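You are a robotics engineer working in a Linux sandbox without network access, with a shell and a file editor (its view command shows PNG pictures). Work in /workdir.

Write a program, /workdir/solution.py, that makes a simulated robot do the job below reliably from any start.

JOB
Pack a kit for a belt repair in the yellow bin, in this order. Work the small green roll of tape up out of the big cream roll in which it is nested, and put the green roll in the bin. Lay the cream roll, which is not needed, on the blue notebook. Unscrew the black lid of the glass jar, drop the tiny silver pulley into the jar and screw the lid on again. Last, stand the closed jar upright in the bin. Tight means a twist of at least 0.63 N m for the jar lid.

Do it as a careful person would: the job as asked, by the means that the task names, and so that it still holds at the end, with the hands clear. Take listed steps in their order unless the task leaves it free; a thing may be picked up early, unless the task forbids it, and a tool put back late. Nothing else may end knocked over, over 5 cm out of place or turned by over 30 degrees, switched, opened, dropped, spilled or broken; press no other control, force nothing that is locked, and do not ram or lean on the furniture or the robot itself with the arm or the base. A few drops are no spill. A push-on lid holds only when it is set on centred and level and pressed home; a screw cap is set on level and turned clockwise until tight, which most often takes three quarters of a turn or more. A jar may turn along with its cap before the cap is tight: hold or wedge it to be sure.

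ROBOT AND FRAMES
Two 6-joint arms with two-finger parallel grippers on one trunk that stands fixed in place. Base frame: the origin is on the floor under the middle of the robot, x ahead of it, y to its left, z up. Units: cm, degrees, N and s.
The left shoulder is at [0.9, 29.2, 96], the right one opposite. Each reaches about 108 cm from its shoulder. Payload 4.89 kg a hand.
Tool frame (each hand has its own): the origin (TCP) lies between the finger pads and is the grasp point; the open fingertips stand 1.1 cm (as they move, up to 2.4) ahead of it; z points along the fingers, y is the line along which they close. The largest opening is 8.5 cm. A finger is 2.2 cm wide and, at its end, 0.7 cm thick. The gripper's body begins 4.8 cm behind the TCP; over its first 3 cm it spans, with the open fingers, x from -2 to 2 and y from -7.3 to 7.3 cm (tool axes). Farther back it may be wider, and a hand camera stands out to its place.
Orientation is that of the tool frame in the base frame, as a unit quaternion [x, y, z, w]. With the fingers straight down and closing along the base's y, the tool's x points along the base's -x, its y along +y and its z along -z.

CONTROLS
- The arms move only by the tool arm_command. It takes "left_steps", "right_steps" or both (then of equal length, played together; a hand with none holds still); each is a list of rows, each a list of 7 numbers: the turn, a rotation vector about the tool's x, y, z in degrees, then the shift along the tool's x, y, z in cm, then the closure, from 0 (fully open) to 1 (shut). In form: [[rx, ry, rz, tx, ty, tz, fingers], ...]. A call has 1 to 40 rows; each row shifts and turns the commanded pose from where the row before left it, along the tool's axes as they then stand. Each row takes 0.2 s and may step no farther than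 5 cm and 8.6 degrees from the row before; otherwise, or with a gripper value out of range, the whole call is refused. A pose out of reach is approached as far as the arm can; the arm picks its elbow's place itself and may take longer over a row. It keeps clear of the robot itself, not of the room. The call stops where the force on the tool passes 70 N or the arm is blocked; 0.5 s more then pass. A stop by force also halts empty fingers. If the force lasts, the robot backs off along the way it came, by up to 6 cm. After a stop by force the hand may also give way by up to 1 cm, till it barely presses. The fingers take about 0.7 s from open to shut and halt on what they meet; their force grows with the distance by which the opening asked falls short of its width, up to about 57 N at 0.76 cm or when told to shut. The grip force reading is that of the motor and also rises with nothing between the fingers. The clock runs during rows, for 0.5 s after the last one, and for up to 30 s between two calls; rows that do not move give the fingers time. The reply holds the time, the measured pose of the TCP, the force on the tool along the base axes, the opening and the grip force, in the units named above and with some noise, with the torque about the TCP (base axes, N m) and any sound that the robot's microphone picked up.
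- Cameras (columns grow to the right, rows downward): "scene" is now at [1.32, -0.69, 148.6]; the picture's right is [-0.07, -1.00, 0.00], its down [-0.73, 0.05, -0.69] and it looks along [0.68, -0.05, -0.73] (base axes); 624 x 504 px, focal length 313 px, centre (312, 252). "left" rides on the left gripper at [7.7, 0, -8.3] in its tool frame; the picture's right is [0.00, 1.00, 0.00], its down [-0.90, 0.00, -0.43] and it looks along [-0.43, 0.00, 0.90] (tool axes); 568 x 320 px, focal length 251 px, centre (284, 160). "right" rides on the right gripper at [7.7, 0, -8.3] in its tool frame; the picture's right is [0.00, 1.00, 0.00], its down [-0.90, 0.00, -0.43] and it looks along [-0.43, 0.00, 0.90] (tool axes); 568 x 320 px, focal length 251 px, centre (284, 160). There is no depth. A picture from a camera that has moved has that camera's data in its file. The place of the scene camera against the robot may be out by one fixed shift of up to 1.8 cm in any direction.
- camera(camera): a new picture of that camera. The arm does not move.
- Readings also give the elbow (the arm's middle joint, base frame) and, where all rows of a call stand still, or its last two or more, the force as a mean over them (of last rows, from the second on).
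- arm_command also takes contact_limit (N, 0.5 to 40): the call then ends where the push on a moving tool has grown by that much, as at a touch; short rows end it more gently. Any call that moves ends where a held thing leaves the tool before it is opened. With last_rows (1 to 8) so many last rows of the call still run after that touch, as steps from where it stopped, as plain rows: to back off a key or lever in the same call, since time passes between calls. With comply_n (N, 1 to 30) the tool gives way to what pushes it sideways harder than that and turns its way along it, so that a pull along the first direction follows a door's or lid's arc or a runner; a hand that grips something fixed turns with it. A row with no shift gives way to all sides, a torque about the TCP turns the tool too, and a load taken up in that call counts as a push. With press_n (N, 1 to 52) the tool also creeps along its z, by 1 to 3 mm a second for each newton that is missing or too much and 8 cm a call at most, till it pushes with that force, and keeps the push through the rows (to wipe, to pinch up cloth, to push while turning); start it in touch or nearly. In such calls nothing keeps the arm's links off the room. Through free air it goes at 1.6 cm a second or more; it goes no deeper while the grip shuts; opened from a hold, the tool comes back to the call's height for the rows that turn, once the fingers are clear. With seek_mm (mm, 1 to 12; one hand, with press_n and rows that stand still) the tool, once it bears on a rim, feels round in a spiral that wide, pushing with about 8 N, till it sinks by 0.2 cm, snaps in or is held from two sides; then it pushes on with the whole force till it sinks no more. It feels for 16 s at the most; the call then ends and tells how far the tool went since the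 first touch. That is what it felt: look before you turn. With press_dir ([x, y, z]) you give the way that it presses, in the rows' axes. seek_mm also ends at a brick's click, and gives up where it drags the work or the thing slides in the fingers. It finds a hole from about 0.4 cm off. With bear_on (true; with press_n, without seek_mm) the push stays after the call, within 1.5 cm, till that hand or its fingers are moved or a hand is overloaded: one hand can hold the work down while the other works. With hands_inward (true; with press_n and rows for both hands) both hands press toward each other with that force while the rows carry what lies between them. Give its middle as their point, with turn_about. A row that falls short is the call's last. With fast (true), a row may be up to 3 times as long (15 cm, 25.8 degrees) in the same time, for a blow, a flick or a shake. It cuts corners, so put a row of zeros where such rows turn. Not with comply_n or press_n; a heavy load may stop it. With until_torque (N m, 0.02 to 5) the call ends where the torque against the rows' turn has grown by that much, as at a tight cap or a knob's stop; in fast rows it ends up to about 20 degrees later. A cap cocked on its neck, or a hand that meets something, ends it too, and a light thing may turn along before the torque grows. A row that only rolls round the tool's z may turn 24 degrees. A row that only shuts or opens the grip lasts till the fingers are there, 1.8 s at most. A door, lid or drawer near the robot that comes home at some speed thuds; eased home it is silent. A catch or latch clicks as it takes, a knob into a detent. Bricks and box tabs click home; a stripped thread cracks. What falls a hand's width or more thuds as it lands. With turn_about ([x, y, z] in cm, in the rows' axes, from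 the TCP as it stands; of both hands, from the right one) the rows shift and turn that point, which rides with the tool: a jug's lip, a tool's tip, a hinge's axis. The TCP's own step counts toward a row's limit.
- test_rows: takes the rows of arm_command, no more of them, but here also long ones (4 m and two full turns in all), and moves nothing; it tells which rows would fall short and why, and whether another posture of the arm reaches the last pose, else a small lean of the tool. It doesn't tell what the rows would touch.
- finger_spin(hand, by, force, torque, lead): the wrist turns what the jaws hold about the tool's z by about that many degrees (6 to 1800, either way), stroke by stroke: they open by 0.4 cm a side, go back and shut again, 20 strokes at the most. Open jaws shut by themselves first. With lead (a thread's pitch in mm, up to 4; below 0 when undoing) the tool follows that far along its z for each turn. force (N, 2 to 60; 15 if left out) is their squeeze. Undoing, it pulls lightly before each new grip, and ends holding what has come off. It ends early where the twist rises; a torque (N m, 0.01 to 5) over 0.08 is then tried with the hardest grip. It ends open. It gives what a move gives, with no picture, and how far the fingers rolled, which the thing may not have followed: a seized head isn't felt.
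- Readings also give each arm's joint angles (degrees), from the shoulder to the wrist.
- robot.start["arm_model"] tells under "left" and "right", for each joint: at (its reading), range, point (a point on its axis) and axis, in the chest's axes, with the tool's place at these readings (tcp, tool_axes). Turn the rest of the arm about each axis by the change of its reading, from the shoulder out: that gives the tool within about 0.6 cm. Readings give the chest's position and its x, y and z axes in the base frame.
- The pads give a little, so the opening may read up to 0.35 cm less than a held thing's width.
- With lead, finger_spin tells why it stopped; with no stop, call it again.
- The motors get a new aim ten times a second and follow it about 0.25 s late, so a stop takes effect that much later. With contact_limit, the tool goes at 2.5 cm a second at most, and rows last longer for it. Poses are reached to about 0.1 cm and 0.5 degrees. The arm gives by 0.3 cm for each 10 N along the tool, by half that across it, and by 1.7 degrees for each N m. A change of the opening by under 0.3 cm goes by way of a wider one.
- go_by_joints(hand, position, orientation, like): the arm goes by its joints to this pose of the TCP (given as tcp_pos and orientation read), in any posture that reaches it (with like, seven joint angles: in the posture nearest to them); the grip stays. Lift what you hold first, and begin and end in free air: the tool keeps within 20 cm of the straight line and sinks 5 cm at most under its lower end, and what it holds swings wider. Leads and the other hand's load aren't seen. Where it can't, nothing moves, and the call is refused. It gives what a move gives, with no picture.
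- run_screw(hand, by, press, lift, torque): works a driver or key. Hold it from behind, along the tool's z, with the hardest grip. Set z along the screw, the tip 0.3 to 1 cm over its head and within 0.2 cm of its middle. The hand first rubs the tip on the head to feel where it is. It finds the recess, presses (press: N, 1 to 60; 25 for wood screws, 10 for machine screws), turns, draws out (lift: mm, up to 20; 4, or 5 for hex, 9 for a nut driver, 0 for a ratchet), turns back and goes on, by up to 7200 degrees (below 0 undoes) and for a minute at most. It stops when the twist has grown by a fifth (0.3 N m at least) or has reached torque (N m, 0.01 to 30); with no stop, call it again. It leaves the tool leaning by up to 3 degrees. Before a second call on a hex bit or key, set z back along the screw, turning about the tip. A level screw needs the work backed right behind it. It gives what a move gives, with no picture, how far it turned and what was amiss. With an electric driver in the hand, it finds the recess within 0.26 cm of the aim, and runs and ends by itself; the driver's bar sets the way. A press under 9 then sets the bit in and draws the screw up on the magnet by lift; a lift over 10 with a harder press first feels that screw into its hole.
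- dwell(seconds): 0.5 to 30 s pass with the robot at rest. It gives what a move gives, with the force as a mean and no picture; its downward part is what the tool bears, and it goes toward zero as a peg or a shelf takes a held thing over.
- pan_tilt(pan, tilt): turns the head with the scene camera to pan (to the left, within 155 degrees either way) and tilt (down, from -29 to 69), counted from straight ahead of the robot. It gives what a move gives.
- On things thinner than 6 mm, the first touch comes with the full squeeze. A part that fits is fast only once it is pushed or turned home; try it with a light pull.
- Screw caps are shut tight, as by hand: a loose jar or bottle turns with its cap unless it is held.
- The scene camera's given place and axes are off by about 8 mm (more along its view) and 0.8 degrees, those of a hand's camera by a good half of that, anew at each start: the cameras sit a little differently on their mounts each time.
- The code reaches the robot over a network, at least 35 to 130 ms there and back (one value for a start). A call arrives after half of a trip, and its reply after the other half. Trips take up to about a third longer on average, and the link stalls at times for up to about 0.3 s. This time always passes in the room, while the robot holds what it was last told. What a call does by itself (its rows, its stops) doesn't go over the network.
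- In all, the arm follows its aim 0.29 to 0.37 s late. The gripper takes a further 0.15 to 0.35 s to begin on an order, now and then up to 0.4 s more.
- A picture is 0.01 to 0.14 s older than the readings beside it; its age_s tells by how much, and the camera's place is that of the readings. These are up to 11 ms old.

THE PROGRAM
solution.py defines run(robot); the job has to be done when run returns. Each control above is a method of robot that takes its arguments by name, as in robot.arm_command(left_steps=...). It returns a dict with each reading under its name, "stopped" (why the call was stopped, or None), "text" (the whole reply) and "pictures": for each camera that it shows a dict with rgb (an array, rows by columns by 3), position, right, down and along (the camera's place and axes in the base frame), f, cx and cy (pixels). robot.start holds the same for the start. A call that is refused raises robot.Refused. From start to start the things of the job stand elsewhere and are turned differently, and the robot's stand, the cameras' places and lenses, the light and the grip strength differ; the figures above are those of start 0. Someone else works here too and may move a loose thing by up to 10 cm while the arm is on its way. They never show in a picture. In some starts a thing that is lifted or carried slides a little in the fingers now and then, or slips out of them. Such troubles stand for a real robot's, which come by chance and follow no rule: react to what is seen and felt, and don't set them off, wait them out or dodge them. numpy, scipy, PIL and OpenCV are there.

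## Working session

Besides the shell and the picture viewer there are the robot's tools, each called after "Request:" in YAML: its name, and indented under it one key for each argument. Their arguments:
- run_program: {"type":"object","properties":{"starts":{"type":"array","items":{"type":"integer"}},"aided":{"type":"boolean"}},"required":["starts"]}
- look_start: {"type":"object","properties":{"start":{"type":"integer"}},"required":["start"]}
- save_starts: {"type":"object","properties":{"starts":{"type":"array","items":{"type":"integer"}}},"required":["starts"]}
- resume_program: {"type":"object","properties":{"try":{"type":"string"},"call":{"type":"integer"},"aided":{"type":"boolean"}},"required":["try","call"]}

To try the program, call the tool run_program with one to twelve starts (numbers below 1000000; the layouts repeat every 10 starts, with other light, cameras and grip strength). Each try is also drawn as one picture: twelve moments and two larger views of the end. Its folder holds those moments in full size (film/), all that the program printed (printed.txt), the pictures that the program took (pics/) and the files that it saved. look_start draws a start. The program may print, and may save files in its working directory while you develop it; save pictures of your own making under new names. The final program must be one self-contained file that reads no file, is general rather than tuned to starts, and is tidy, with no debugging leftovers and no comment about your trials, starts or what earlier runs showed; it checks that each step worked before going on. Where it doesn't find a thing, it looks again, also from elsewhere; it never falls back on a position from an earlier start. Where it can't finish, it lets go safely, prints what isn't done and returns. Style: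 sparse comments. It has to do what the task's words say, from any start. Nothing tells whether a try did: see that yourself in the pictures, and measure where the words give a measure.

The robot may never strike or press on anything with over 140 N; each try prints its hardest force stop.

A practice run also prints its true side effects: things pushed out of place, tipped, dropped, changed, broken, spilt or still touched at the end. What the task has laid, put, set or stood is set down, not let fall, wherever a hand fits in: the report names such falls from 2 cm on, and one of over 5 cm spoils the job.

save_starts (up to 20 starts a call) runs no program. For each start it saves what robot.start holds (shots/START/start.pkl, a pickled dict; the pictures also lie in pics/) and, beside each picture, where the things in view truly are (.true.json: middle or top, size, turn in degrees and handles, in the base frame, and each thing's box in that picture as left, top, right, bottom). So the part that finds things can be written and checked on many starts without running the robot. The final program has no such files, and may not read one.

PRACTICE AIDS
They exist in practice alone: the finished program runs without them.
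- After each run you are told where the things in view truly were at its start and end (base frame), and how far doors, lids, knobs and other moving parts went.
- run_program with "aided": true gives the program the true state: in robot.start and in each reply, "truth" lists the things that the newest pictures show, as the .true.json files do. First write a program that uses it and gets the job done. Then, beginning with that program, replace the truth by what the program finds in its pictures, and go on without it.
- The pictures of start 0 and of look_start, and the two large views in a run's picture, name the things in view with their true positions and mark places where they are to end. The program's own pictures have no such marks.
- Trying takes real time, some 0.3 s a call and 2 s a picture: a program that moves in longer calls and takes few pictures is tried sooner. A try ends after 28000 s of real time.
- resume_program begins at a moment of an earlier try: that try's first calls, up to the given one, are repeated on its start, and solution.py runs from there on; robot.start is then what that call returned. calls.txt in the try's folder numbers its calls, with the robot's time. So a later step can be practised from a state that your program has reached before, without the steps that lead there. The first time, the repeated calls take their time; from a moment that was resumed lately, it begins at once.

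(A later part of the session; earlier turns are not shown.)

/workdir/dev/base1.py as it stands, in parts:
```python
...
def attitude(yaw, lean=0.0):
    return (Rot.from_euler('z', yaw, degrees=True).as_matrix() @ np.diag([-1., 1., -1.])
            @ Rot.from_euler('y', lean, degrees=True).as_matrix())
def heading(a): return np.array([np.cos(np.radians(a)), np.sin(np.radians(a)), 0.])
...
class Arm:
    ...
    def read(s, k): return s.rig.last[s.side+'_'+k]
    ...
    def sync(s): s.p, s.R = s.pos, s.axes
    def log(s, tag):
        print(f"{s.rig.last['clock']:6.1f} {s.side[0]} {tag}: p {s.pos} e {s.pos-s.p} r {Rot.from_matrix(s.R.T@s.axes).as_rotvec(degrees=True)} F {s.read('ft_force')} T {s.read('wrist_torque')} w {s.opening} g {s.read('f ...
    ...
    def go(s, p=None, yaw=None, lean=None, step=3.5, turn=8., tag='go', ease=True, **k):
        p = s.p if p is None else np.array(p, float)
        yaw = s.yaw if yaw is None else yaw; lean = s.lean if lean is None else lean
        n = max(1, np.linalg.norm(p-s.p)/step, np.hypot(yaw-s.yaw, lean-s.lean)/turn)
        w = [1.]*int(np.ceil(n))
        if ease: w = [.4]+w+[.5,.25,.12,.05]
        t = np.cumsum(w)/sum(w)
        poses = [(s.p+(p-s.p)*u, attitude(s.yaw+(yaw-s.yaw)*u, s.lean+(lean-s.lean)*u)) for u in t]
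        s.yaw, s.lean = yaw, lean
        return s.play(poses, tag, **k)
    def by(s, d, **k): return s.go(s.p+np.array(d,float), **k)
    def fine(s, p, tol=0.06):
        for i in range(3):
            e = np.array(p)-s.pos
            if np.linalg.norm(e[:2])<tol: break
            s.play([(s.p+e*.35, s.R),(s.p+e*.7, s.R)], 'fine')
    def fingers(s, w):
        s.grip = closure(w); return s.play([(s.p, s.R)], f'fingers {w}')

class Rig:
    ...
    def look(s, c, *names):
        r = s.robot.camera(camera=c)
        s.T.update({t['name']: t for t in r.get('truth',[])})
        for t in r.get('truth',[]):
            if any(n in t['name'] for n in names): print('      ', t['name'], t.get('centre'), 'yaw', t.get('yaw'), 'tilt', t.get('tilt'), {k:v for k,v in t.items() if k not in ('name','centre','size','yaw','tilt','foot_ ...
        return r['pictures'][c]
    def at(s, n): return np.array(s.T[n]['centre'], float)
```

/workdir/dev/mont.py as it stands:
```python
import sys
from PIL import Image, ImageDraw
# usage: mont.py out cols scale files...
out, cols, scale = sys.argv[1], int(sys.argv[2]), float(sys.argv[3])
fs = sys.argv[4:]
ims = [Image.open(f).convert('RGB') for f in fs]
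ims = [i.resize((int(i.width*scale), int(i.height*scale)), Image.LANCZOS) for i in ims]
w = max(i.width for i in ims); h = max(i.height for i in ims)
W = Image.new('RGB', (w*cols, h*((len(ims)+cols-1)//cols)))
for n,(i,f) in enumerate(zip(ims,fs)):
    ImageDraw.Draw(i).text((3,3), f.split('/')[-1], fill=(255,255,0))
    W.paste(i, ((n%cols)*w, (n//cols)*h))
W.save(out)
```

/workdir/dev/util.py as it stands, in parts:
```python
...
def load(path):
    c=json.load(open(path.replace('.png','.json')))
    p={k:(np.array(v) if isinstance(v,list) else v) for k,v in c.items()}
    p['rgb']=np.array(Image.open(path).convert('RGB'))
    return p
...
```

View /workdir/v/m.png

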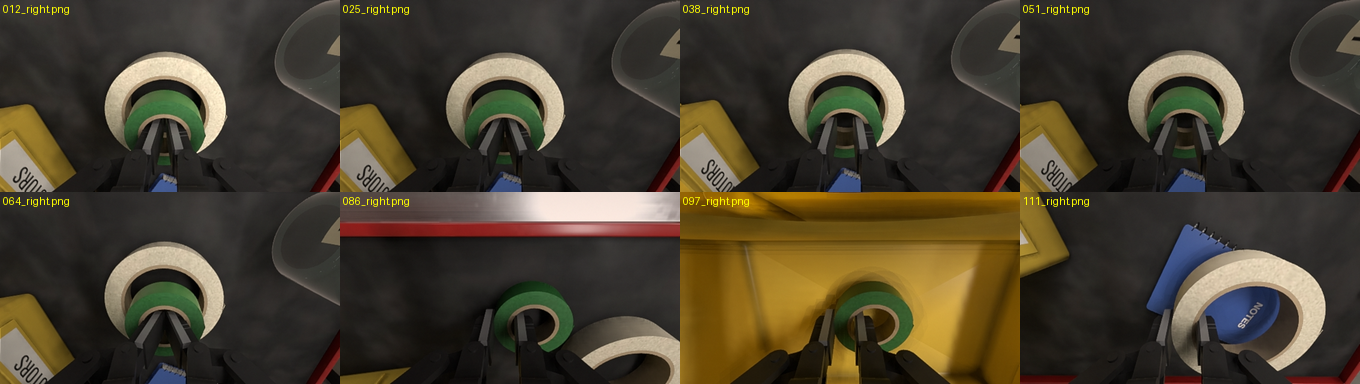

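```bash
cd /workdir/runs/006_start1; grep -E " r (go|down|fing|shake)" printed.txt | sed -E 's/ F \[.*//; s/p \[[^]]*\]//' | cut -c1-120 | sed -n '3,22p;44,56p'
```

```text
  10.9 r go:  e [-0.11 -0.02 -0.05] r [0.   0.   0.11]
  15.3 r down:  e [0.04 0.07 0.03] r [0.   0.   0.11]
  16.9 r fingers 1.3:  e [0.04 0.08 0.08] r [0. 0. 0.]
  19.1 r go:  e [-0.08  0.06  0.13] r [0. 0. 0.]
  20.8 r shake:  e [-0.12 -0.03 -0.07] r [0. 0. 0.]
  24.1 r down:  e [-0.07  0.03  0.06] r [0. 0. 0.]
  26.2 r fingers 0:  e [-0.07  0.03  0.06] r [0. 0. 0.]
  28.1 r go:  e [-0.09 -0.13  0.02] r [0. 0. 0.]
  30.3 r go:  e [ 0.03 -0.03  0.02] r [0. 0. 0.]
  34.6 r down:  e [0.   0.01 0.16] r [0. 0. 0.]
  36.2 r fingers 1.8:  e [0.   0.02 0.21] r [0. 0. 0.]
  38.4 r go:  e [ 0.05 -0.04  0.29] r [0. 0. 0.]
  40.2 r shake:  e [-0.13 -0.01  0.29] r [0. 0. 0.]
  43.5 r down:  e [0.05 0.03 0.2 ] r [0. 0. 0.]
  45.0 r fingers 0:  e [0.05 0.03 0.2 ] r [ 0.   -0.11  0.11]
  47.0 r go:  e [0.02 0.03 0.23] r [ 0.   -0.11  0.11]
  49.1 r go:  e [-0.09  0.02  0.25] r [ 0.   -0.11  0.  ]
  52.5 r down:  e [ 0.01 -0.1   0.18] r [ 0.   -0.11  0.11]
  53.9 r fingers 1.8:  e [ 0.01 -0.09  0.17] r [0.   0.   0.11]
  56.1 r go:  e [0.02 0.03 0.08] r [ 0.   -0.11  0.11]
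 108.5 r fingers 1.8:  e [-0.08 -0.06  0.37] r [ 0.   -0.11  0.11]
 111.7 r go:  e [-0.22 -0.03  0.27] r [0.   0.   0.11]
 115.7 r go:  e [-0.09  0.05  0.33] r [ 0.   -0.11  0.11]
 118.7 r go:  e [-0.09 -0.01  0.38] r [ 0.   -0.11  0.11]
 120.1 r fingers 0:  e [-0.09 -0.01  0.38] r [ 0.   -0.11  0.11]
 122.2 r go:  e [-0.07 -0.08  0.39] r [-0.11 -0.11  0.11]
 124.0 r fingers 3.0:  e [-0.06 -0.07  0.39] r [-0.11 -0.11  0.11]
 126.1 r go:  e [-0.13  0.03  0.37] r [ 0.   -0.11  0.11]
 130.3 r down:  e [-0.08  0.02  0.47] r [-0.11 -0.11  0.11]
 131.7 r fingers 0:  e [-0.08  0.01  0.48] r [0.   0.   0.11]
 134.4 r go:  e [-0.29  0.06  0.48] r [ 0.   -0.11  0.11]
 137.1 r go:  e [-0.24  0.08  0.39] r [0.   0.   0.11]
 140.4 r go:  e [-0.07  0.06  0.5 ] r [-0.12 -0.18  0.1 ]
```

```bash
cd /workdir/dev && cat > kin.py <<'EOF'
import numpy as np, pickle
from scipy.spatial.transform import Rotation as Rot
from scipy.optimize import least_squares
from base1 import attitude, heading
S=pickle.load(open('../shots/1/start.pkl','rb'))
def fk(side,q):
    m=S['arm_model'][side]; R=np.eye(3); t=np.zeros(3); pts=[]
    for i in range(7):
        a=np.array(m['axis'][i]); p=np.array(m['point'][i]); pts.append(R@p+t+[0,0,96])
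        if not a.any(): continue
        Ri=Rot.from_rotvec(a/np.linalg.norm(a)*(q[i]-m['at'][i]),degrees=True).as_matrix()
        t=t+R@(p-Ri@p); R=R@Ri
    return R@m['tcp']+t+[0,0,96], R@np.array(m['tool_axes']).T, np.array(pts)
def ik(side,p,R,q0):
    def f(q):
        a,b,_=fk(side,q); return np.r_[a-p,30*Rot.from_matrix(b@R.T).as_rotvec(),q[2]]
    r=least_squares(f,q0); return r.x,r.cost
if __name__=='__main__':
    for J in ((46.2,15.3),(48,0),(55,15),(55,30)):
        for phi in (0,30,45,60):
            q,c=ik('right',np.array([*J,101.4]),attitude(phi-180,90),[30,0,0,100,10,-60,0])
            print(J,phi,q.round(0),round(c,3),fk('right',q)[2][3:6].round(0).tolist())
EOF
python3 kin.py
```

```text
(46.2, 15.3) 0 [  61.   34.    0.   86.   30. -151.    0.] 0.0 [[17.0, -21.0, 131.0], [33.0, 9.0, 111.0], [22.0, 15.0, 111.0]]
(46.2, 15.3) 30 [  51.   22.    0.  105.   38. -111.    0.] 0.0 [[16.0, -29.0, 135.0], [35.0, -5.0, 111.0], [25.0, 3.0, 111.0]]
(46.2, 15.3) 45 [ 43.  19.  -0. 110.  39. -88.   0.] 0.0 [[16.0, -32.0, 136.0], [38.0, -11.0, 111.0], [29.0, -2.0, 111.0]]
(46.2, 15.3) 60 [ 35.  19.  -0. 111.  39. -65.   0.] 0.0 [[17.0, -34.0, 136.0], [41.0, -16.0, 111.0], [34.0, -6.0, 111.0]]
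(48, 0) 0 [  50.   18.   -0.  111.   40. -140.    0.] 0.0 [[14.0, -31.0, 136.0], [34.0, -8.0, 111.0], [24.0, 0.0, 111.0]]
(48, 0) 30 [ 33.   7.  -0. 126.  43. -93.   0.] 0.0 [[10.0, -38.0, 138.0], [34.0, -23.0, 111.0], [27.0, -12.0, 111.0]]
(48, 0) 45 [ 23.   5.   0. 128.  43. -68.   0.] 0.0 [[9.0, -40.0, 138.0], [36.0, -29.0, 111.0], [31.0, -17.0, 111.0]]
(48, 0) 60 [ 14.   7.   0. 126.  43. -44.   0.] 0.0 [[11.0, -40.0, 138.0], [39.0, -33.0, 111.0], [36.0, -21.0, 111.0]]
(55, 15) 0 [  54.   38.   -0.   80.   28. -144.    0.] 0.0 [[21.0, -21.0, 130.0], [41.0, 8.0, 111.0], [31.0, 15.0, 111.0]]
(55, 15) 30 [  43.   27.   -0.   98.   35. -103.    0.] 0.0 [[19.0, -28.0, 134.0], [43.0, -6.0, 111.0], [34.0, 3.0, 111.0]]
(55, 15) 45 [ 36.  25.   0. 102.  36. -81.   0.] 0.0 [[20.0, -31.0, 135.0], [45.0, -12.0, 111.0], [38.0, -2.0, 111.0]]
(55, 15) 60 [ 29.  25.   0. 101.  36. -59.   0.] 0.0 [[21.0, -33.0, 134.0], [49.0, -17.0, 111.0], [43.0, -6.0, 111.0]]
(55, 30) 0 [  61.   59.    0.   41.   10. -151.    0.] 0.0 [[23.0, -10.0, 118.0], [42.0, 24.0, 111.0], [31.0, 30.0, 111.0]]
(55, 30) 30 [  53.   43.    0.   71.   24. -113.    0.] 0.0 [[23.0, -18.0, 127.0], [44.0, 10.0, 111.0], [34.0, 18.0, 111.0]]
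(55, 30) 45 [ 48.  39.  -0.  77.  26. -93.   0.] 0.0 [[24.0, -22.0, 129.0], [47.0, 4.0, 111.0], [38.0, 13.0, 111.0]]
(55, 30) 60 [ 42.  39.   0.  78.  27. -72.   0.] 0.0 [[25.0, -24.0, 129.0], [51.0, -0.0, 111.0], [43.0, 9.0, 111.0]]
```

```bash
cd /workdir/dev && python3 - <<'EOF'
s=open('base1.py').read()
s=s.replace("        n = max(1, np.linalg.norm(p-s.p)/step","        if np.linalg.norm(s.pos-s.p)>.15: s.p = s.p+.7*(s.pos-s.p)\n        n = max(1, np.linalg.norm(p-s.p)/step")
s=s.replace("    def fingers(s, w):","""    def call(s, name, **k):
        s.rig.last = getattr(s.rig.robot, name)(hand=s.side, **k); s.log(name); s.sync()
        y = s.R[:,1]; s.yaw = np.degrees(np.arctan2(-y[0], y[1])); s.lean = np.degrees(np.arctan2(s.R[2,0], -s.R[2,2]))
        print('     q', s.read('joint angles'))
    def fingers(s, w):""")
open('base1.py','w').write(s)
EOF
cat > e5.py <<'EOF'
def run(robot):
    g = Rig(robot); L, R = g.L, g.Rt
    g.look('scene','jar')
    J = np.array([46.2,15.3,101.4]); phi=30; h=heading(phi)
    pre = J-13*h
    R.call('go_by_joints', position=[*map(float,pre[:2]),118.], orientation=Rot.from_matrix(attitude(phi-180,90)).as_quat().tolist(), like=[45,10,0,110,35,-105,0])
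    R.go(pre, phi-180, 90); g.look('right','jar'); g.look('scene')
    R.go(J-6*h); R.fine(J-6*h); g.look('right','jar')
    R.go(J+0.0*h, step=.3, ease=False, contact_limit=4); g.look('right','jar')
    R.fingers(0); g.look('right','jar')
    L.go([*J[:2],118], yaw=phi-180+90); g.look('left','jar')
    L.go([*J[:2],109]); L.fine([*J[:2],109]); g.look('left','jar')
    L.go([*J[:2],106.3], step=.3, ease=False, contact_limit=4); g.look('right','jar'); g.look('scene')
    L.fingers(0); g.look('left','jar')
    for i in range(4):
        L.call('finger_spin', by=-180, force=45, torque=2.5, lead=-3)
        g.look('right','jar')
        print(g.last['text'].split('\n')[:2], R.read('wrist_torque'), R.read('ft_force'))
        if L.opening<7: break
    g.look('left','jar')
EOF
cat base1.py e5.py > ../solution.py; tail -2 ../runs/006_start1/calls.txt
```

```text
92 186.1 s arm_command
93 190.7 s arm_command
```

Request:
resume_program:
  try: "runs/006_start1"
  call: 93
  aided: true

```text
start 1: the program ran to its end; ended at 253 s after 27 calls; force stops 0; side effects: jar is still touched; jar/cap is still touched; insulating tape was dropped, not set down; insulating tape was let fall 14 cm into its place; picture: runs/007_start1/film.png
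truly, at the start (base frame, cm): insulating tape middle [52.0, 1.3, 96.9], turned 180.0 degrees; parts bin middle [60.8, -23.1, 102.2], turned -170.0 degrees; masking tape middle [52.0, 1.3, 97.2], turned 180.0 degrees; notebook middle [69.9, 4.9, 96.6], turned -28.0 degrees; wash jar middle [46.2, 15.3, 100.9], turned -47.0 degrees; belt pulley middle [69.2, 20.4, 96.8], turned -27.0 degrees; jar lid middle [46.2, 15.3, 105.4], turned -47.0 degrees
truly, at the end (base frame, cm): insulating tape middle [63.6, -4.6, 96.9], turned 49.0 degrees; parts bin middle [60.8, -23.1, 102.2], turned -170.0 degrees; masking tape middle [52.1, 3.4, 97.2], turned 180.0 degrees; notebook middle [70.0, 4.9, 96.6], turned -28.0 degrees; wash jar middle [46.2, 15.3, 100.9], turned -47.0 degrees; belt pulley middle [69.2, 20.4, 96.8], turned -27.0 degrees; jar lid middle [46.2, 15.2, 106.2], turned -98.0 degrees; top tool chest drawer middle [51.7, -10.0, 87.2], slid to 0.0 (shut 0.0, open 37.5); second tool chest drawer middle [51.7, -10.0, 77.9], slid to 0.0 (shut 0.0, open 37.5); third tool chest drawer middle [51.7, -10.0, 68.5], slid to 0.0 (shut 0.0, open 37.5)
truly, parts that move: top tool chest drawer slides from 0 (shut) to 375 (open) mm: 0 at the start, 0 to 0 on the way, 0 at the end; second tool chest drawer slides from 0 (shut) to 375 (open) mm: 0 at the start, 0 to 0 on the way, 0 at the end; third tool chest drawer slides from 0 (shut) to 375 (open) mm: 0 at the start, 0 to 0 on the way, 0 at the end; fourth tool chest drawer slides from 0 (shut) to 375 (open) mm: 0 at the start, 0 to 0 on the way, 0 at the end
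ash jar [46.2, 15.3, 100.9] yaw -47.0 tilt 0 
       jar lid [46.2, 15.3, 105.4] yaw -47.0 tilt 0 
 210.0 r fingers 0: p [ 45.05  14.63 101.41] e [-0.03 -0.03  0.1 ] r [0.18 0.12 0.14] F [-2.4, 0.4, 2.4] T [0.08, 0.09, -0.18] w 7.74 g 44.4  
       wash jar [46.2, 15.3, 100.9] yaw -47.0 tilt 0 
       jar lid [46.2, 15.3, 105.4] yaw -47.0 tilt 0 
 213.5 l go: p [ 46.19  15.2  117.99] e [-0.01 -0.1  -0.01] r [0.   0.   0.16] F [0.7, -0.2, 0.1] T [-0.02, 0.02, 0.01] w 8.51 g 0.1  
       wash jar [46.2, 15.3, 100.9] yaw -47.0 tilt 0 
       jar lid [46.2, 15.3, 105.4] yaw -47.0 tilt 0 
 216.0 l go: p [ 46.19  15.19 109.14] e [-0.01 -0.11  0.14] r [0.   0.   0.16] F [0.4, -0.2, -0.4] T [0.0, 0.01, 0.01] w 8.51 g 0.1  
 217.2 l fine: p [ 46.17  15.31 109.07] e [-0.04 -0.07  0.17] r [0.   0.   0.16] F [-0.5, 1.0, 0.0] T [0.02, 0.03, 0.01] w 8.51 g 0.0  
       wash jar [46.2, 15.3, 100.9] yaw -47.0 tilt 0 
       jar lid [46.2, 15.3, 105.4] yaw -47.0 tilt 0 
 220.1 l go: p [ 46.11  15.44 106.26] e [-0.09  0.14 -0.04] r [0.   0.   0.16] F [0.3, 0.4, -0.1] T [-0.01, 0.01, -0.02] w 8.51 g 0.1  
       wash jar [46.2, 15.3, 100.9] yaw -47.0 tilt 0 
       jar lid [46.2, 15.3, 105.4] yaw -47.0 tilt 0 
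 222.6 l fingers 0: p [ 46.1   15.41 106.29] e [-0.1   0.11 -0.01] r [-0.1   0.06  0.16] F [0.2, 2.7, 2.7] T [0.02, 0.01, -0.02] w 6.83 g 44.6  
       wash jar [46.2, 15.2, 100.9] yaw -47.0 tilt 0 
       jar lid [46.2, 15.2, 105.4] yaw -47.0 tilt 0 
 234.7 l finger_spin: p [ 46.26  15.02 106.49] e [ 0.06 -0.28  0.19] r [   0.31   -0.18 -179.9 ] F [-0.3, 0.1, 0.2] T [0.02, 0.0, -0.02] w 8.4 g 0.1  {'fingers rolled': -180.0, 'strokes': 2}
     q [17.7, -2.6, 0.0, 104.1, 101.6, 89.9, 137.6]
       wash jar [46.2, 15.3, 100.9] yaw -47.0 tilt 0 
       jar lid [46.2, 15.3, 105.6] yaw 133.0 tilt 0 
['clock: 234.7', 'left_tcp_pos: [46.26, 15.02, 106.49]'] [0.02, 0.03, -0.02] [-0.2, -0.4, 0.5]
 253.1 l finger_spin: p [ 46.11  15.3  107.28] e [-0.15  0.28  0.79] r [ 0.06 -0.17 -9.79] F [0.3, 0.5, -0.3] T [-0.02, -0.02, -0.02] w 6.72 g 44.4 it has come off its thread and is still held {'fingers rolled': -130.0, 'strokes': 2}
     q [17.6, -3.2, 0.0, 103.4, 100.4, 90.1, 147.2]
       wash jar [46.2, 15.3, 100.9] yaw -47.0 tilt 0 
       jar lid [46.2, 15.2, 106.2] yaw -98.0 tilt 0 
['clock: 253.1', 'left_tcp_pos: [46.11, 15.3, 107.28]'] [0.0, 0.05, 0.02] [-0.7, -0.3, 0.6]
       wash jar [46.2, 15.3, 100.9] yaw -47.0 tilt 0 
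       jar lid [46.2, 15.2, 106.2] yaw -98.0 tilt 0
```

```bash
cd /workdir/runs/007_start1; ls film; head -22 printed.txt | grep -v -E "jar" | cut -c1-230; cd pics; ls *.png | wc -l; python3 /workdir/dev/mont.py /workdir/v/m.png 4 0.75 $(ls *right.png *left.png | sort | tail -12)
```

```text
00_0s.png
01_21s.png
02_40s.png
03_57s.png
04_75s.png
05_94s.png
06_115s.png
07_136s.png
08_165s.png
09_192s.png
10_220s.png
11_253s.png
 196.7 r go_by_joints: p [ 34.92   8.78 118.04] e [ 3.76 34.04 -9.84] r [-107.7    31.65  110.67] F [0.4, -1.0, -0.6] T [0.01, -0.02, -0.02] w 8.51 g 0.0  
     q [58.6, -0.8, 0.0, 106.3, 15.4, -118.7, 0.1]
 199.5 r go: p [ 34.93   8.65 101.28] e [-0.01 -0.15 -0.12] r [-0.08  0.02  0.08] F [0.0, 0.4, -0.3] T [-0.02, -0.02, 0.0] w 8.51 g 0.0  
 202.1 r go: p [ 41.03  12.44 101.51] e [0.03 0.14 0.11] r [-0.1  -0.06  0.1 ] F [-0.3, 0.2, 0.0] T [0.01, -0.03, -0.02] w 8.51 g 0.1  
 203.3 r fine: p [ 41.    12.3  101.35] e [0.01 0.1  0.03] r [-0.08  0.02  0.08] F [0.6, 0.1, -0.1] T [0.0, -0.02, -0.02] w 8.51 g 0.0  
 207.8 r go: p [ 45.08  14.66 101.31] e [-1.12 -0.64 -0.09] r [-0.26 -0.21  0.14] F [-2.7, -1.4, 1.7] T [-0.12, 0.2, -0.11] w 8.51 g 0.1 stopped in row 19 (right hand): the force on the tool changed by as much as was asked; the co
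 210.0 r fingers 0: p [ 45.05  14.63 101.41] e [-0.03 -0.03  0.1 ] r [0.18 0.12 0.14] F [-2.4, 0.4, 2.4] T [0.08, 0.09, -0.18] w 7.74 g 44.4  
 213.5 l go: p [ 46.19  15.2  117.99] e [-0.01 -0.1  -0.01] r [0.   0.   0.16] F [0.7, -0.2, 0.1] T [-0.02, 0.02, 0.01] w 8.51 g 0.1  
 216.0 l go: p [ 46.19  15.19 109.14] e [-0.01 -0.11  0.14] r [0.   0.   0.16] F [0.4, -0.2, -0.4] T [0.0, 0.01, 0.01] w 8.51 g 0.1  
 217.2 l fine: p [ 46.17  15.31 109.07] e [-0.04 -0.07  0.17] r [0.   0.   0.16] F [-0.5, 1.0, 0.0] T [0.02, 0.03, 0.01] w 8.51 g 0.0  
14
```

View /workdir/v/m.png

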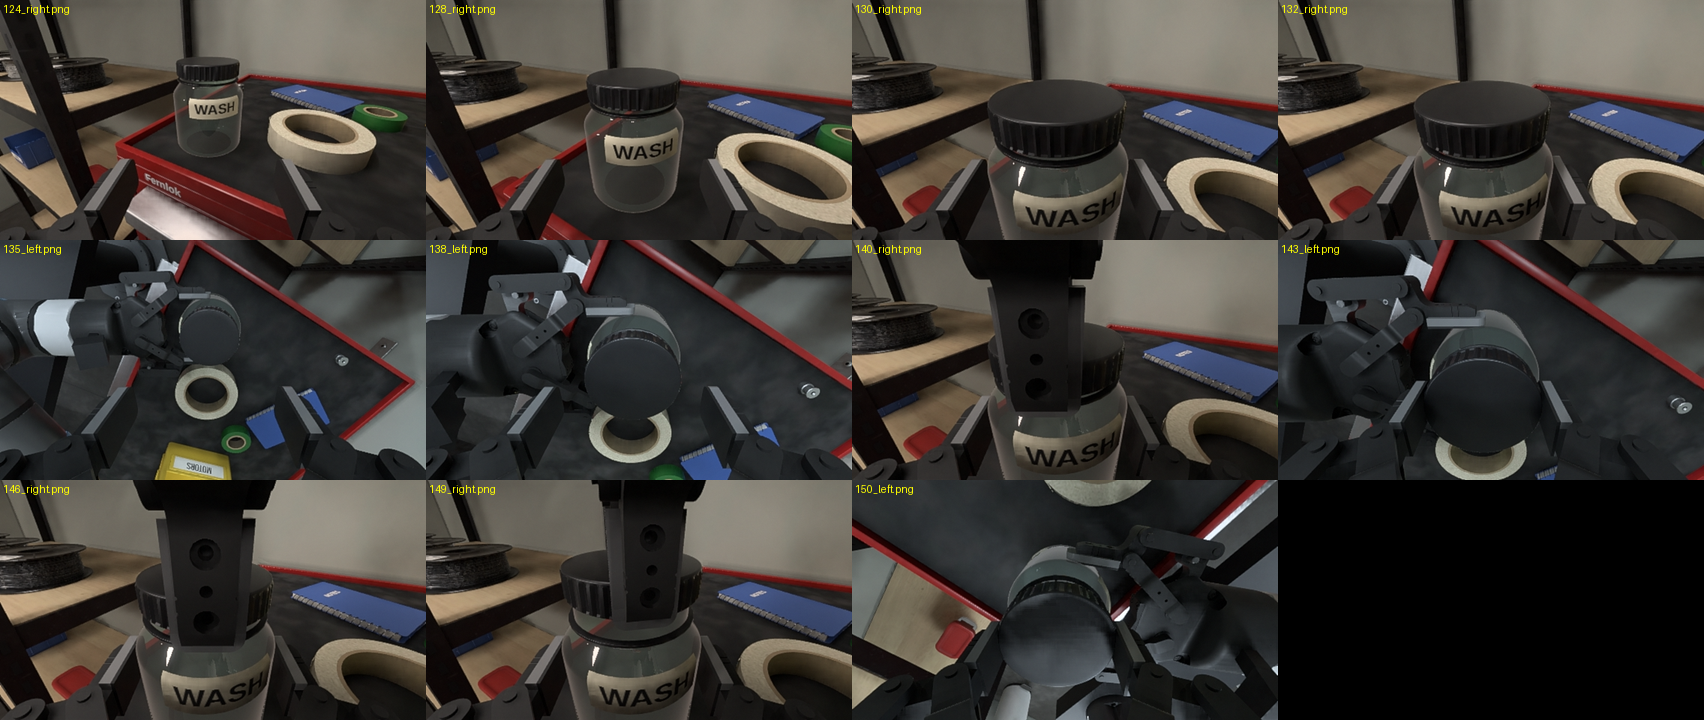

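View /workdir/runs/007_start1/film.png

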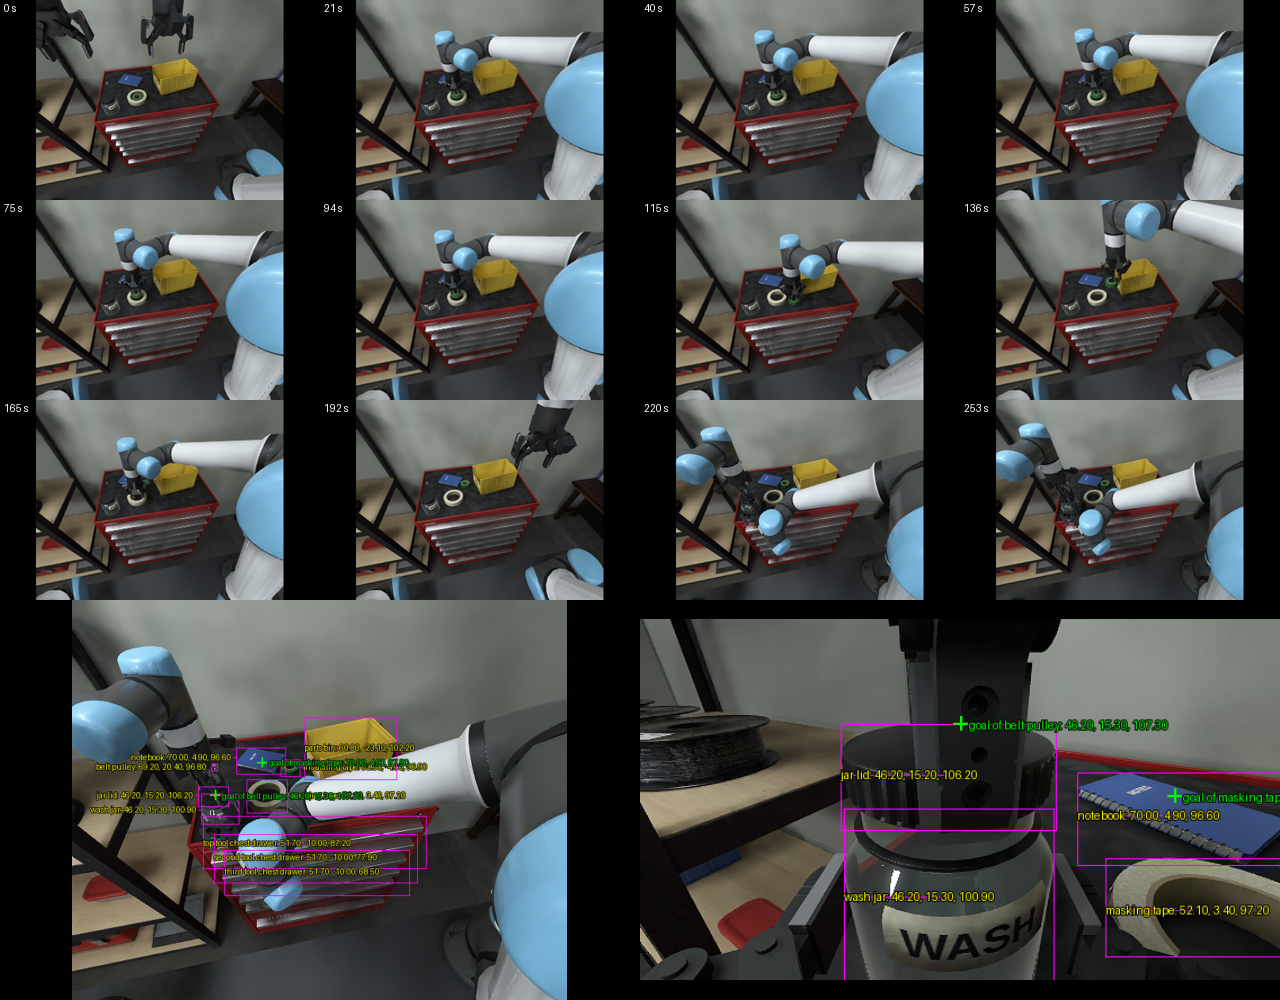

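```bash
cd /workdir/dev && cat > e6.py <<'EOF'
def run(robot):
    g = Rig(robot); L, R = g.L, g.Rt
    g.look('scene','jar')
    L.fingers(0); L.go([56,25.2,104]); g.look('left'); L.go([56,25.2,98], step=.12, ease=False, contact_limit=3, tag='lip')
    L.go([56,20,104]); L.go([56,20,97.8], step=.12, ease=False, contact_limit=3, tag='mat'); L.by([0,0,20]); L.fingers(8.53)
    L.go([40,30,128])
    J = np.array([46.2,15.3,102.0]); phi=30; h=heading(phi)
    pre = J-13*h
    R.call('go_by_joints', position=[*map(float,pre[:2]),118.], orientation=Rot.from_matrix(attitude(phi-180,86)).as_quat().tolist(), like=[45,10,0,110,35,-105,0])
    R.go(pre, phi-180, 86); g.look('right')
    R.go(J-6*h); R.fine(J-6*h); g.look('right')
    R.go(J-0.2*h, step=.3, ease=False, contact_limit=4)
    R.fingers(0); g.look('right','jar')
    L.go([*J[:2],118], yaw=phi-180+90); g.look('left')
    L.go([*J[:2],109]); L.fine([*J[:2],109]); g.look('left')
    L.go([*J[:2],106.4], step=.3, ease=False, contact_limit=4)
    L.fingers(0)
    for i in range(7):
        L.go(yaw=L.yaw+1, ease=False, tag='undo')
    g.look('right','lid')
    L.call('finger_spin', by=-720, force=45, torque=2.5, lead=-3); g.look('right','lid')
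    off = L.pos
    L.by([0,0,2.5], step=.5); g.look('right','lid'); g.look('left')
    y0=L.yaw
    spot=np.array([60,17,0.])
    L.go([*spot[:2],L.p[2]], yaw=0); L.go([*spot[:2],99.5]); L.go([*spot[:2],97.0], step=.1, ease=False, contact_limit=3, tag='lay')
    L.fingers(8.53); L.by([0,0,6]); g.look('left','lid'); L.by([0,0,6]); g.look('left')
    P=g.at('belt pulley'); L.fingers(3.5)
    L.go([*P[:2],108], yaw=-60); g.look('left'); L.go([*P[:2],101]);  g.look('left'); L.go([*P[:2],98.5], step=.2, ease=False, contact_limit=3)
    L.fingers(0); L.by([0,0,13]); g.look('left','pull')
    L.go([*J[:2],L.p[2]], yaw=phi); g.look('left','pull'); g.look('right')
    L.go([*J[:2],105.5], step=.2, ease=False, contact_limit=3, tag='in'); g.look('right','pull')
    L.fingers(2.3); g.look('right','pull'); L.by([0,0,8]); g.look('left','pull','jar'); L.fingers(8.53)
    D=g.at('jar lid'); L.go([*D[:2],112], yaw=0); L.go([*D[:2],100]); L.fine([*D[:2],100]); g.look('left'); L.go([*D[:2],97.9], step=.2, ease=False, contact_limit=3)
    L.fingers(0); L.by([0,0,12.5]); g.look('left','lid')
    L.go([*J[:2],L.p[2]], yaw=phi); L.fine([*J[:2],L.p[2]]); g.look('right','lid'); g.look('left')
    L.go([*J[:2],105.5], step=.1, ease=False, contact_limit=5, tag='seat'); g.look('right','lid')
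    L.call('finger_spin', by=540, force=45, torque=0.9, lead=3); g.look('right','jar')
    print(g.last['text'])
    L.fingers(0)
    for i in range(4):
        L.go(yaw=L.yaw-.6, ease=False, tag='tight')
    g.look('right','jar')
    L.fingers(8.53)
EOF
cat base1.py e6.py > ../solution.py
```

```text
(no output)
```

Request:
run_program:
  starts: [1]
  aided: true

```text
start 1: the program ran to its end; ended at 236 s after 96 calls; force stops 0; side effects: jar is still touched; picture: runs/008_start1/film.png
truly, at the start (base frame, cm): insulating tape middle [52.0, 1.3, 96.9], turned 180.0 degrees; parts bin middle [60.8, -23.1, 102.2], turned -170.0 degrees; masking tape middle [52.0, 1.3, 97.2], turned 180.0 degrees; notebook middle [69.9, 4.9, 96.6], turned -28.0 degrees; wash jar middle [46.2, 15.3, 100.9], turned -47.0 degrees; belt pulley middle [69.2, 20.4, 96.8], turned -27.0 degrees; jar lid middle [46.2, 15.3, 105.4], turned -47.0 degrees
truly, at the end (base frame, cm): insulating tape middle [52.0, 1.3, 96.9], turned 180.0 degrees; parts bin middle [60.8, -23.1, 102.2], turned -170.0 degrees; masking tape middle [52.0, 1.3, 97.2], turned 180.0 degrees; notebook middle [69.9, 4.9, 96.6], turned -28.0 degrees; wash jar middle [46.0, 15.1, 100.9], turned -46.0 degrees; belt pulley middle [46.1, 15.1, 97.2], turned 70.0 degrees; jar lid middle [46.0, 15.1, 105.4], turned 101.0 degrees; top tool chest drawer middle [51.7, -10.0, 87.2], slid to 0.0 (shut 0.0, open 37.5); second tool chest drawer middle [51.7, -10.0, 77.9], slid to 0.0 (shut 0.0, open 37.5); third tool chest drawer middle [51.7, -10.0, 68.5], slid to 0.0 (shut 0.0, open 37.5)
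truly, parts that move: top tool chest drawer slides from 0 (shut) to 375 (open) mm: 0 at the start, 0 to 0 on the way, 0 at the end; second tool chest drawer slides from 0 (shut) to 375 (open) mm: 0 at the start, 0 to 0 on the way, 0 at the end; third tool chest drawer slides from 0 (shut) to 375 (open) mm: 0 at the start, 0 to 0 on the way, 0 at the end
103.8, 101.3, 90.3, -3.1]
       wash jar [46.0, 15.1, 100.9] yaw -46.0 tilt 0 
       jar lid [46.0, 15.1, 105.4] yaw 101.0 tilt 0 
clock: 228.3
left_tcp_pos: [46.12, 15.06, 107.03]
left_orientation: [0.183, 0.983, 0.003, 0.005]
left_ft_force: [0.6, 0.8, 0.2]
left_mean force: [-0.09, -0.18, -0.01]
left_wrist_torque: [0.02, -0.02, -0.01]
left_opening: 8.23
left_finger_force: 0.0
left_joint angles: [17.9, -3.1, 0.0, 103.8, 101.3, 90.3, -3.1]
left_elbow: [3.62, 42.07, 138.11]
right_tcp_pos: [46.12, 15.18, 101.83]
right_orientation: [0.706, 0.188, 0.66, -0.175]
right_ft_force: [0.7, -0.9, 0.2]
right_mean force: [0.28, -0.19, 0.02]
right_wrist_torque: [-0.05, -0.05, 0.0]
right_opening: 7.73
right_finger_force: 42.5
right_joint angles: [51.1, 21.5, 0.0, 102.9, 30.2, -111.2, 1.4]
right_elbow: [14.99, -29.4, 135.44]
chest position: [0.02, 0.01, 96.01]
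chest axes: [[1.0, 0.0, 0.0], [0.0, 1.0, 0.0], [0.0, 0.0, 1.0]]
head pan, tilt: [-10.8, 47.3]
hardest press of base, trunk or arm so far: 67 N
stops so far: 2
fingers rolled: 466.0
strokes: 5
stopped: the twist at the wrist rose to the torque asked for
 230.7 l fingers 0: p [ 46.11  15.06 107.06] e [-0.01  0.    0.03] r [ 0.11 -0.02 -0.11] F [-1.4, 0.3, -0.1] T [0.01, 0.03, 0.01] w 6.79 g 43.9  {'hardest press of base, trunk or arm so far': '67 N', 'stops so far': 2}
 231.6 l tight: p [ 46.12  15.07 107.07] e [0.   0.01 0.04] r [-0.24 -0.15 -0.37] F [-0.2, -0.4, 0.8] T [0.32, -0.02, 0.33] w 6.79 g 44.4  {'hardest press of base, trunk or arm so far': '67 N', 'stops so far': 2}
 232.6 l tight: p [ 46.12  15.08 107.07] e [0.   0.02 0.04] r [-0.11 -0.06 -0.61] F [0.7, -0.2, 0.1] T [0.13, 0.0, 0.24] w 6.79 g 44.2  {'hardest press of base, trunk or arm so far': '67 N', 'stops so far': 2}
 233.6 l tight: p [ 46.13  15.09 107.07] e [0.01 0.03 0.04] r [-0.12 -0.06 -0.88] F [-0.1, -0.7, 0.1] T [0.17, -0.03, 0.5] w 6.79 g 44.2  {'hardest press of base, trunk or arm so far': '67 N', 'stops so far': 2}
 234.6 l tight: p [ 46.12  15.09 107.08] e [0.   0.03 0.05] r [-0.01 -0.08 -1.23] F [0.1, -0.4, 0.3] T [0.28, -0.07, 0.66] w 6.73 g 44.0  {'hardest press of base, trunk or arm so far': '67 N', 'stops so far': 2}
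       wash jar [46.0, 15.1, 100.9] yaw -47.0 tilt 0 
       jar lid [46.0, 15.2, 105.4] yaw 99.0 tilt 0 
 236.1 l fingers 8.53: p [ 46.12  15.1  107.08] e [0.   0.04 0.05] r [-0.01 -0.08 -0.17] F [0.4, -0.5, -0.6] T [0.03, 0.01, 0.01] w 8.53 g 0.1  {'hardest press of base, trunk or arm so far': '67 N', 'stops so far': 2}
```

```bash
cd /workdir/runs/008_start1; sed -E "s/ e \[[^]]*\] r \[[^]]*\]//; s/\{'hardest press of base, trunk or arm so far': /{/; s/the force on the tool changed.*line/CONTACT/" printed.txt | cut -c1-190 | grep -v -E " go:.*g [0-9.]+ +(\{.*)?$|^ +q|wash jar" | sed -n '2,52p'; cd pics; python3 /workdir/dev/mont.py /workdir/v/m.png 4 0.7 $(ls *right.png *left.png | sort | tail -19 | head -16)
```

```text
   2.1 l fingers 0: p [ 35.88  14.82 133.05] F [0.6, 0.1, -0.3] T [-0.03, 0.04, -0.03] w 0.02 g 33.4  
   5.4 l go: p [ 53.4   23.63 107.48] F [0.6, -0.1, 0.2] T [-0.02, -0.04, -0.01] w 0.02 g 33.6 stopped in row 14 (left hand): the arm was blocked; the commanded pose is now the measured one 
  13.2 l lip: p [ 54.08  22.77 104.55] F [0.1, 0.0, 0.2] T [0.0, 0.02, -0.01] w 0.02 g 34.3 stopped in row 32 (left hand): the arm was blocked (forearm on something outside); the commanded p
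  24.0 l mat: p [56.   19.88 99.17] F [0.4, -0.5, 0.7] T [0.0, -0.01, 0.01] w 0.02 g 33.7  {'67 N', 'stops so far': 2}
  26.3 l mat: p [56.05 20.01 98.39] F [0.1, 0.3, 0.6] T [0.0, -0.01, -0.04] w 0.02 g 33.6 stopped in row 9 (left hand): the force on the tool changed by as much as was asked; the commanded p
  31.1 l fingers 8.53: p [ 55.99  20.   118.5 ] F [-0.5, -0.2, -0.1] T [-0.03, 0.0, -0.01] w 8.52 g 0.0  {'67 N', 'stops so far': 2}
  39.4 r go_by_joints: p [ 34.94   8.8  117.98] F [-0.4, -0.6, 0.2] T [0.01, 0.01, 0.02] w 8.51 g 0.1  {'67 N', 'stops so far': 2}
  45.8 r fine: p [ 40.99  12.38 102.05] F [-0.2, -0.2, 0.6] T [-0.03, -0.01, -0.01] w 8.51 g 0.2  {'67 N', 'stops so far': 2}
  47.0 r fine: p [ 40.99  12.35 102.15] F [1.1, -0.8, 0.0] T [-0.03, 0.0, -0.04] w 8.51 g 0.1  {'67 N', 'stops so far': 2}
  54.1 r fingers 0: p [ 46.11  15.19 101.82] F [0.1, 0.0, 0.2] T [-0.01, -0.02, 0.0] w 7.77 g 44.5  {'67 N', 'stops so far': 2}
       jar lid [46.2, 15.3, 105.4] yaw -47.0 tilt 0 
  61.3 l fine: p [ 46.2   15.38 108.98] F [0.9, 0.6, -0.4] T [0.0, -0.01, -0.02] w 8.52 g 0.0  {'67 N', 'stops so far': 2}
  62.5 l fine: p [ 46.18  15.36 109.09] F [1.0, 0.1, 0.0] T [0.0, 0.0, -0.02] w 8.52 g 0.0  {'67 N', 'stops so far': 2}
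  63.7 l fine: p [ 46.19  15.26 109.09] F [-0.1, 0.3, -0.4] T [0.02, -0.01, 0.0] w 8.52 g 0.0  {'67 N', 'stops so far': 2}
  68.6 l fingers 0: p [ 46.3   15.32 106.45] F [-3.1, 0.2, 3.1] T [-0.14, 0.07, 0.01] w 6.83 g 44.3  {'67 N', 'stops so far': 2}
  69.6 l undo: p [ 46.23  15.33 106.47] F [-2.2, -0.8, 4.4] T [-0.04, 0.18, -0.23] w 6.83 g 44.6  {'67 N', 'stops so far': 2}
  70.5 l undo: p [ 46.2   15.31 106.47] F [-0.7, 0.7, 3.1] T [-0.19, 0.05, -0.45] w 6.83 g 45.0  {'67 N', 'stops so far': 2}
  71.5 l undo: p [ 46.18  15.33 106.47] F [-0.5, 0.8, 2.8] T [-0.03, 0.03, -0.82] w 6.83 g 45.0  {'67 N', 'stops so far': 2}
  72.5 l undo: p [ 46.22  15.25 106.49] F [-0.2, -0.5, 3.4] T [-0.14, 0.04, -1.05] w 6.83 g 45.3  {'67 N', 'stops so far': 2}
  73.5 l undo: p [ 46.22  15.26 106.49] F [-1.4, -2.6, 2.9] T [-0.09, -0.03, -1.12] w 6.83 g 45.1  {'67 N', 'stops so far': 2}
  74.5 l undo: p [ 46.2   15.22 106.49] F [-2.2, -1.0, 3.2] T [-0.19, 0.09, -1.07] w 6.83 g 44.2  {'67 N', 'stops so far': 2}
  75.4 l undo: p [ 46.24  15.25 106.49] F [-2.0, -0.6, 1.2] T [0.01, 0.16, -1.17] w 6.83 g 44.9  {'67 N', 'stops so far': 2}
       jar lid [46.2, 15.2, 105.4] yaw -43.0 tilt 0 
 100.5 l finger_spin: p [ 46.09  15.23 107.27] F [-0.1, 0.3, 0.3] T [0.04, 0.0, -0.01] w 6.83 g 44.2 it has come off its thread and is still held {'67 N', 'stops so far': 2, 'fingers rolled'
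       jar lid [46.1, 15.2, 106.2] yaw -36.0 tilt 0 
       jar lid [46.2, 15.3, 108.8] yaw -36.0 tilt 0 
 116.2 l lay: p [60.06 16.91 97.83] F [0.3, -0.3, 0.8] T [-0.03, 0.04, 0.01] w 6.72 g 39.9 stopped in row 22 (left hand): the force on the tool changed by as much as was asked; the commanded
 117.5 l fingers 8.53: p [60.06 16.91 97.83] F [0.1, -1.0, 0.2] T [0.0, 0.02, 0.03] w 8.47 g 0.0  {'67 N', 'stops so far': 2}
       jar lid [60.1, 16.9, 96.7] yaw -178.0 tilt 0 
 123.9 l fingers 3.5: p [ 59.96  16.99 109.7 ] F [-0.1, 1.2, 0.0] T [-0.03, 0.03, -0.04] w 3.47 g 0.0  {'67 N', 'stops so far': 2}
 134.5 l fingers 0: p [69.09 20.36 98.44] F [0.1, -0.6, 0.4] T [0.01, 0.03, 0.01] w 1.59 g 44.6  {'67 N', 'stops so far': 2}
       belt pulley [69.1, 20.4, 109.7] yaw -27.0 tilt 1 
       belt pulley [46.1, 15.3, 110.0] yaw 64.0 tilt 1 
 148.6 l in: p [ 46.13  15.32 105.38] F [-0.2, 0.6, 0.4] T [-0.01, 0.03, 0.04] w 1.59 g 44.6  {'67 N', 'stops so far': 2}
       belt pulley [46.2, 15.3, 103.8] yaw 64.0 tilt 1 
 150.1 l fingers 2.3: p [ 46.12  15.32 105.38] F [0.5, -0.7, -0.5] T [-0.01, 0.01, -0.01] w 2.31 g 0.0  {'67 N', 'stops so far': 2}
       belt pulley [46.3, 15.2, 97.2] yaw 71.0 tilt 0 
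       belt pulley [46.3, 15.2, 97.2] yaw 71.0 tilt 0 
       jar lid [60.1, 16.9, 96.7] yaw -178.0 tilt 0 
 154.5 l fingers 8.53: p [ 46.11  15.28 113.29] F [0.2, -0.1, 0.3] T [-0.02, -0.01, 0.01] w 8.51 g 0.0  {'67 N', 'stops so far': 2}
 161.1 l fine: p [60.19 16.86 99.94] F [-0.4, -0.5, 0.3] T [0.03, 0.0, 0.02] w 8.51 g 0.0  {'67 N', 'stops so far': 2}
 162.3 l fine: p [ 60.09  16.9  100.04] F [-0.4, -0.4, -0.3] T [0.04, 0.03, 0.02] w 8.51 g 0.0  {'67 N', 'stops so far': 2}
 167.6 l fingers 0: p [60.09 16.92 97.86] F [-0.2, 0.5, 0.0] T [-0.05, -0.01, 0.02] w 6.72 g 44.5  {'67 N', 'stops so far': 2}
       jar lid [60.3, 16.9, 109.7] yaw -179.0 tilt 0 
 174.3 l fine: p [ 46.14  15.33 110.45] F [0.3, -0.2, 0.3] T [0.0, 0.01, 0.01] w 6.72 g 44.4  {'67 N', 'stops so far': 2}
 175.4 l fine: p [ 46.23  15.22 110.43] F [-0.2, -0.7, 0.1] T [0.02, 0.03, -0.01] w 6.72 g 43.5  {'67 N', 'stops so far': 2}
 176.6 l fine: p [ 46.17  15.41 110.35] F [-0.3, -0.6, 0.0] T [0.04, -0.02, -0.01] w 6.72 g 43.0  {'67 N', 'stops so far': 2}
       jar lid [46.2, 15.4, 109.6] yaw -150.0 tilt 0 
 184.6 l seat: p [ 46.23  15.43 107.26] F [0.7, -0.6, 0.6] T [0.0, 0.0, -0.02] w 6.72 g 43.2 stopped in row 35 (left hand): the force on the tool changed by as much as was asked; the command
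       jar lid [46.2, 15.4, 106.5] yaw -150.0 tilt 0 
 228.3 l finger_spin: p [ 46.12  15.06 107.03] F [0.6, 0.8, 0.2] T [0.02, -0.02, -0.01] w 8.23 g 0.0 the twist at the wrist rose to the torque asked for {'67 N', 'stops so far': 2, 'fingers 
```

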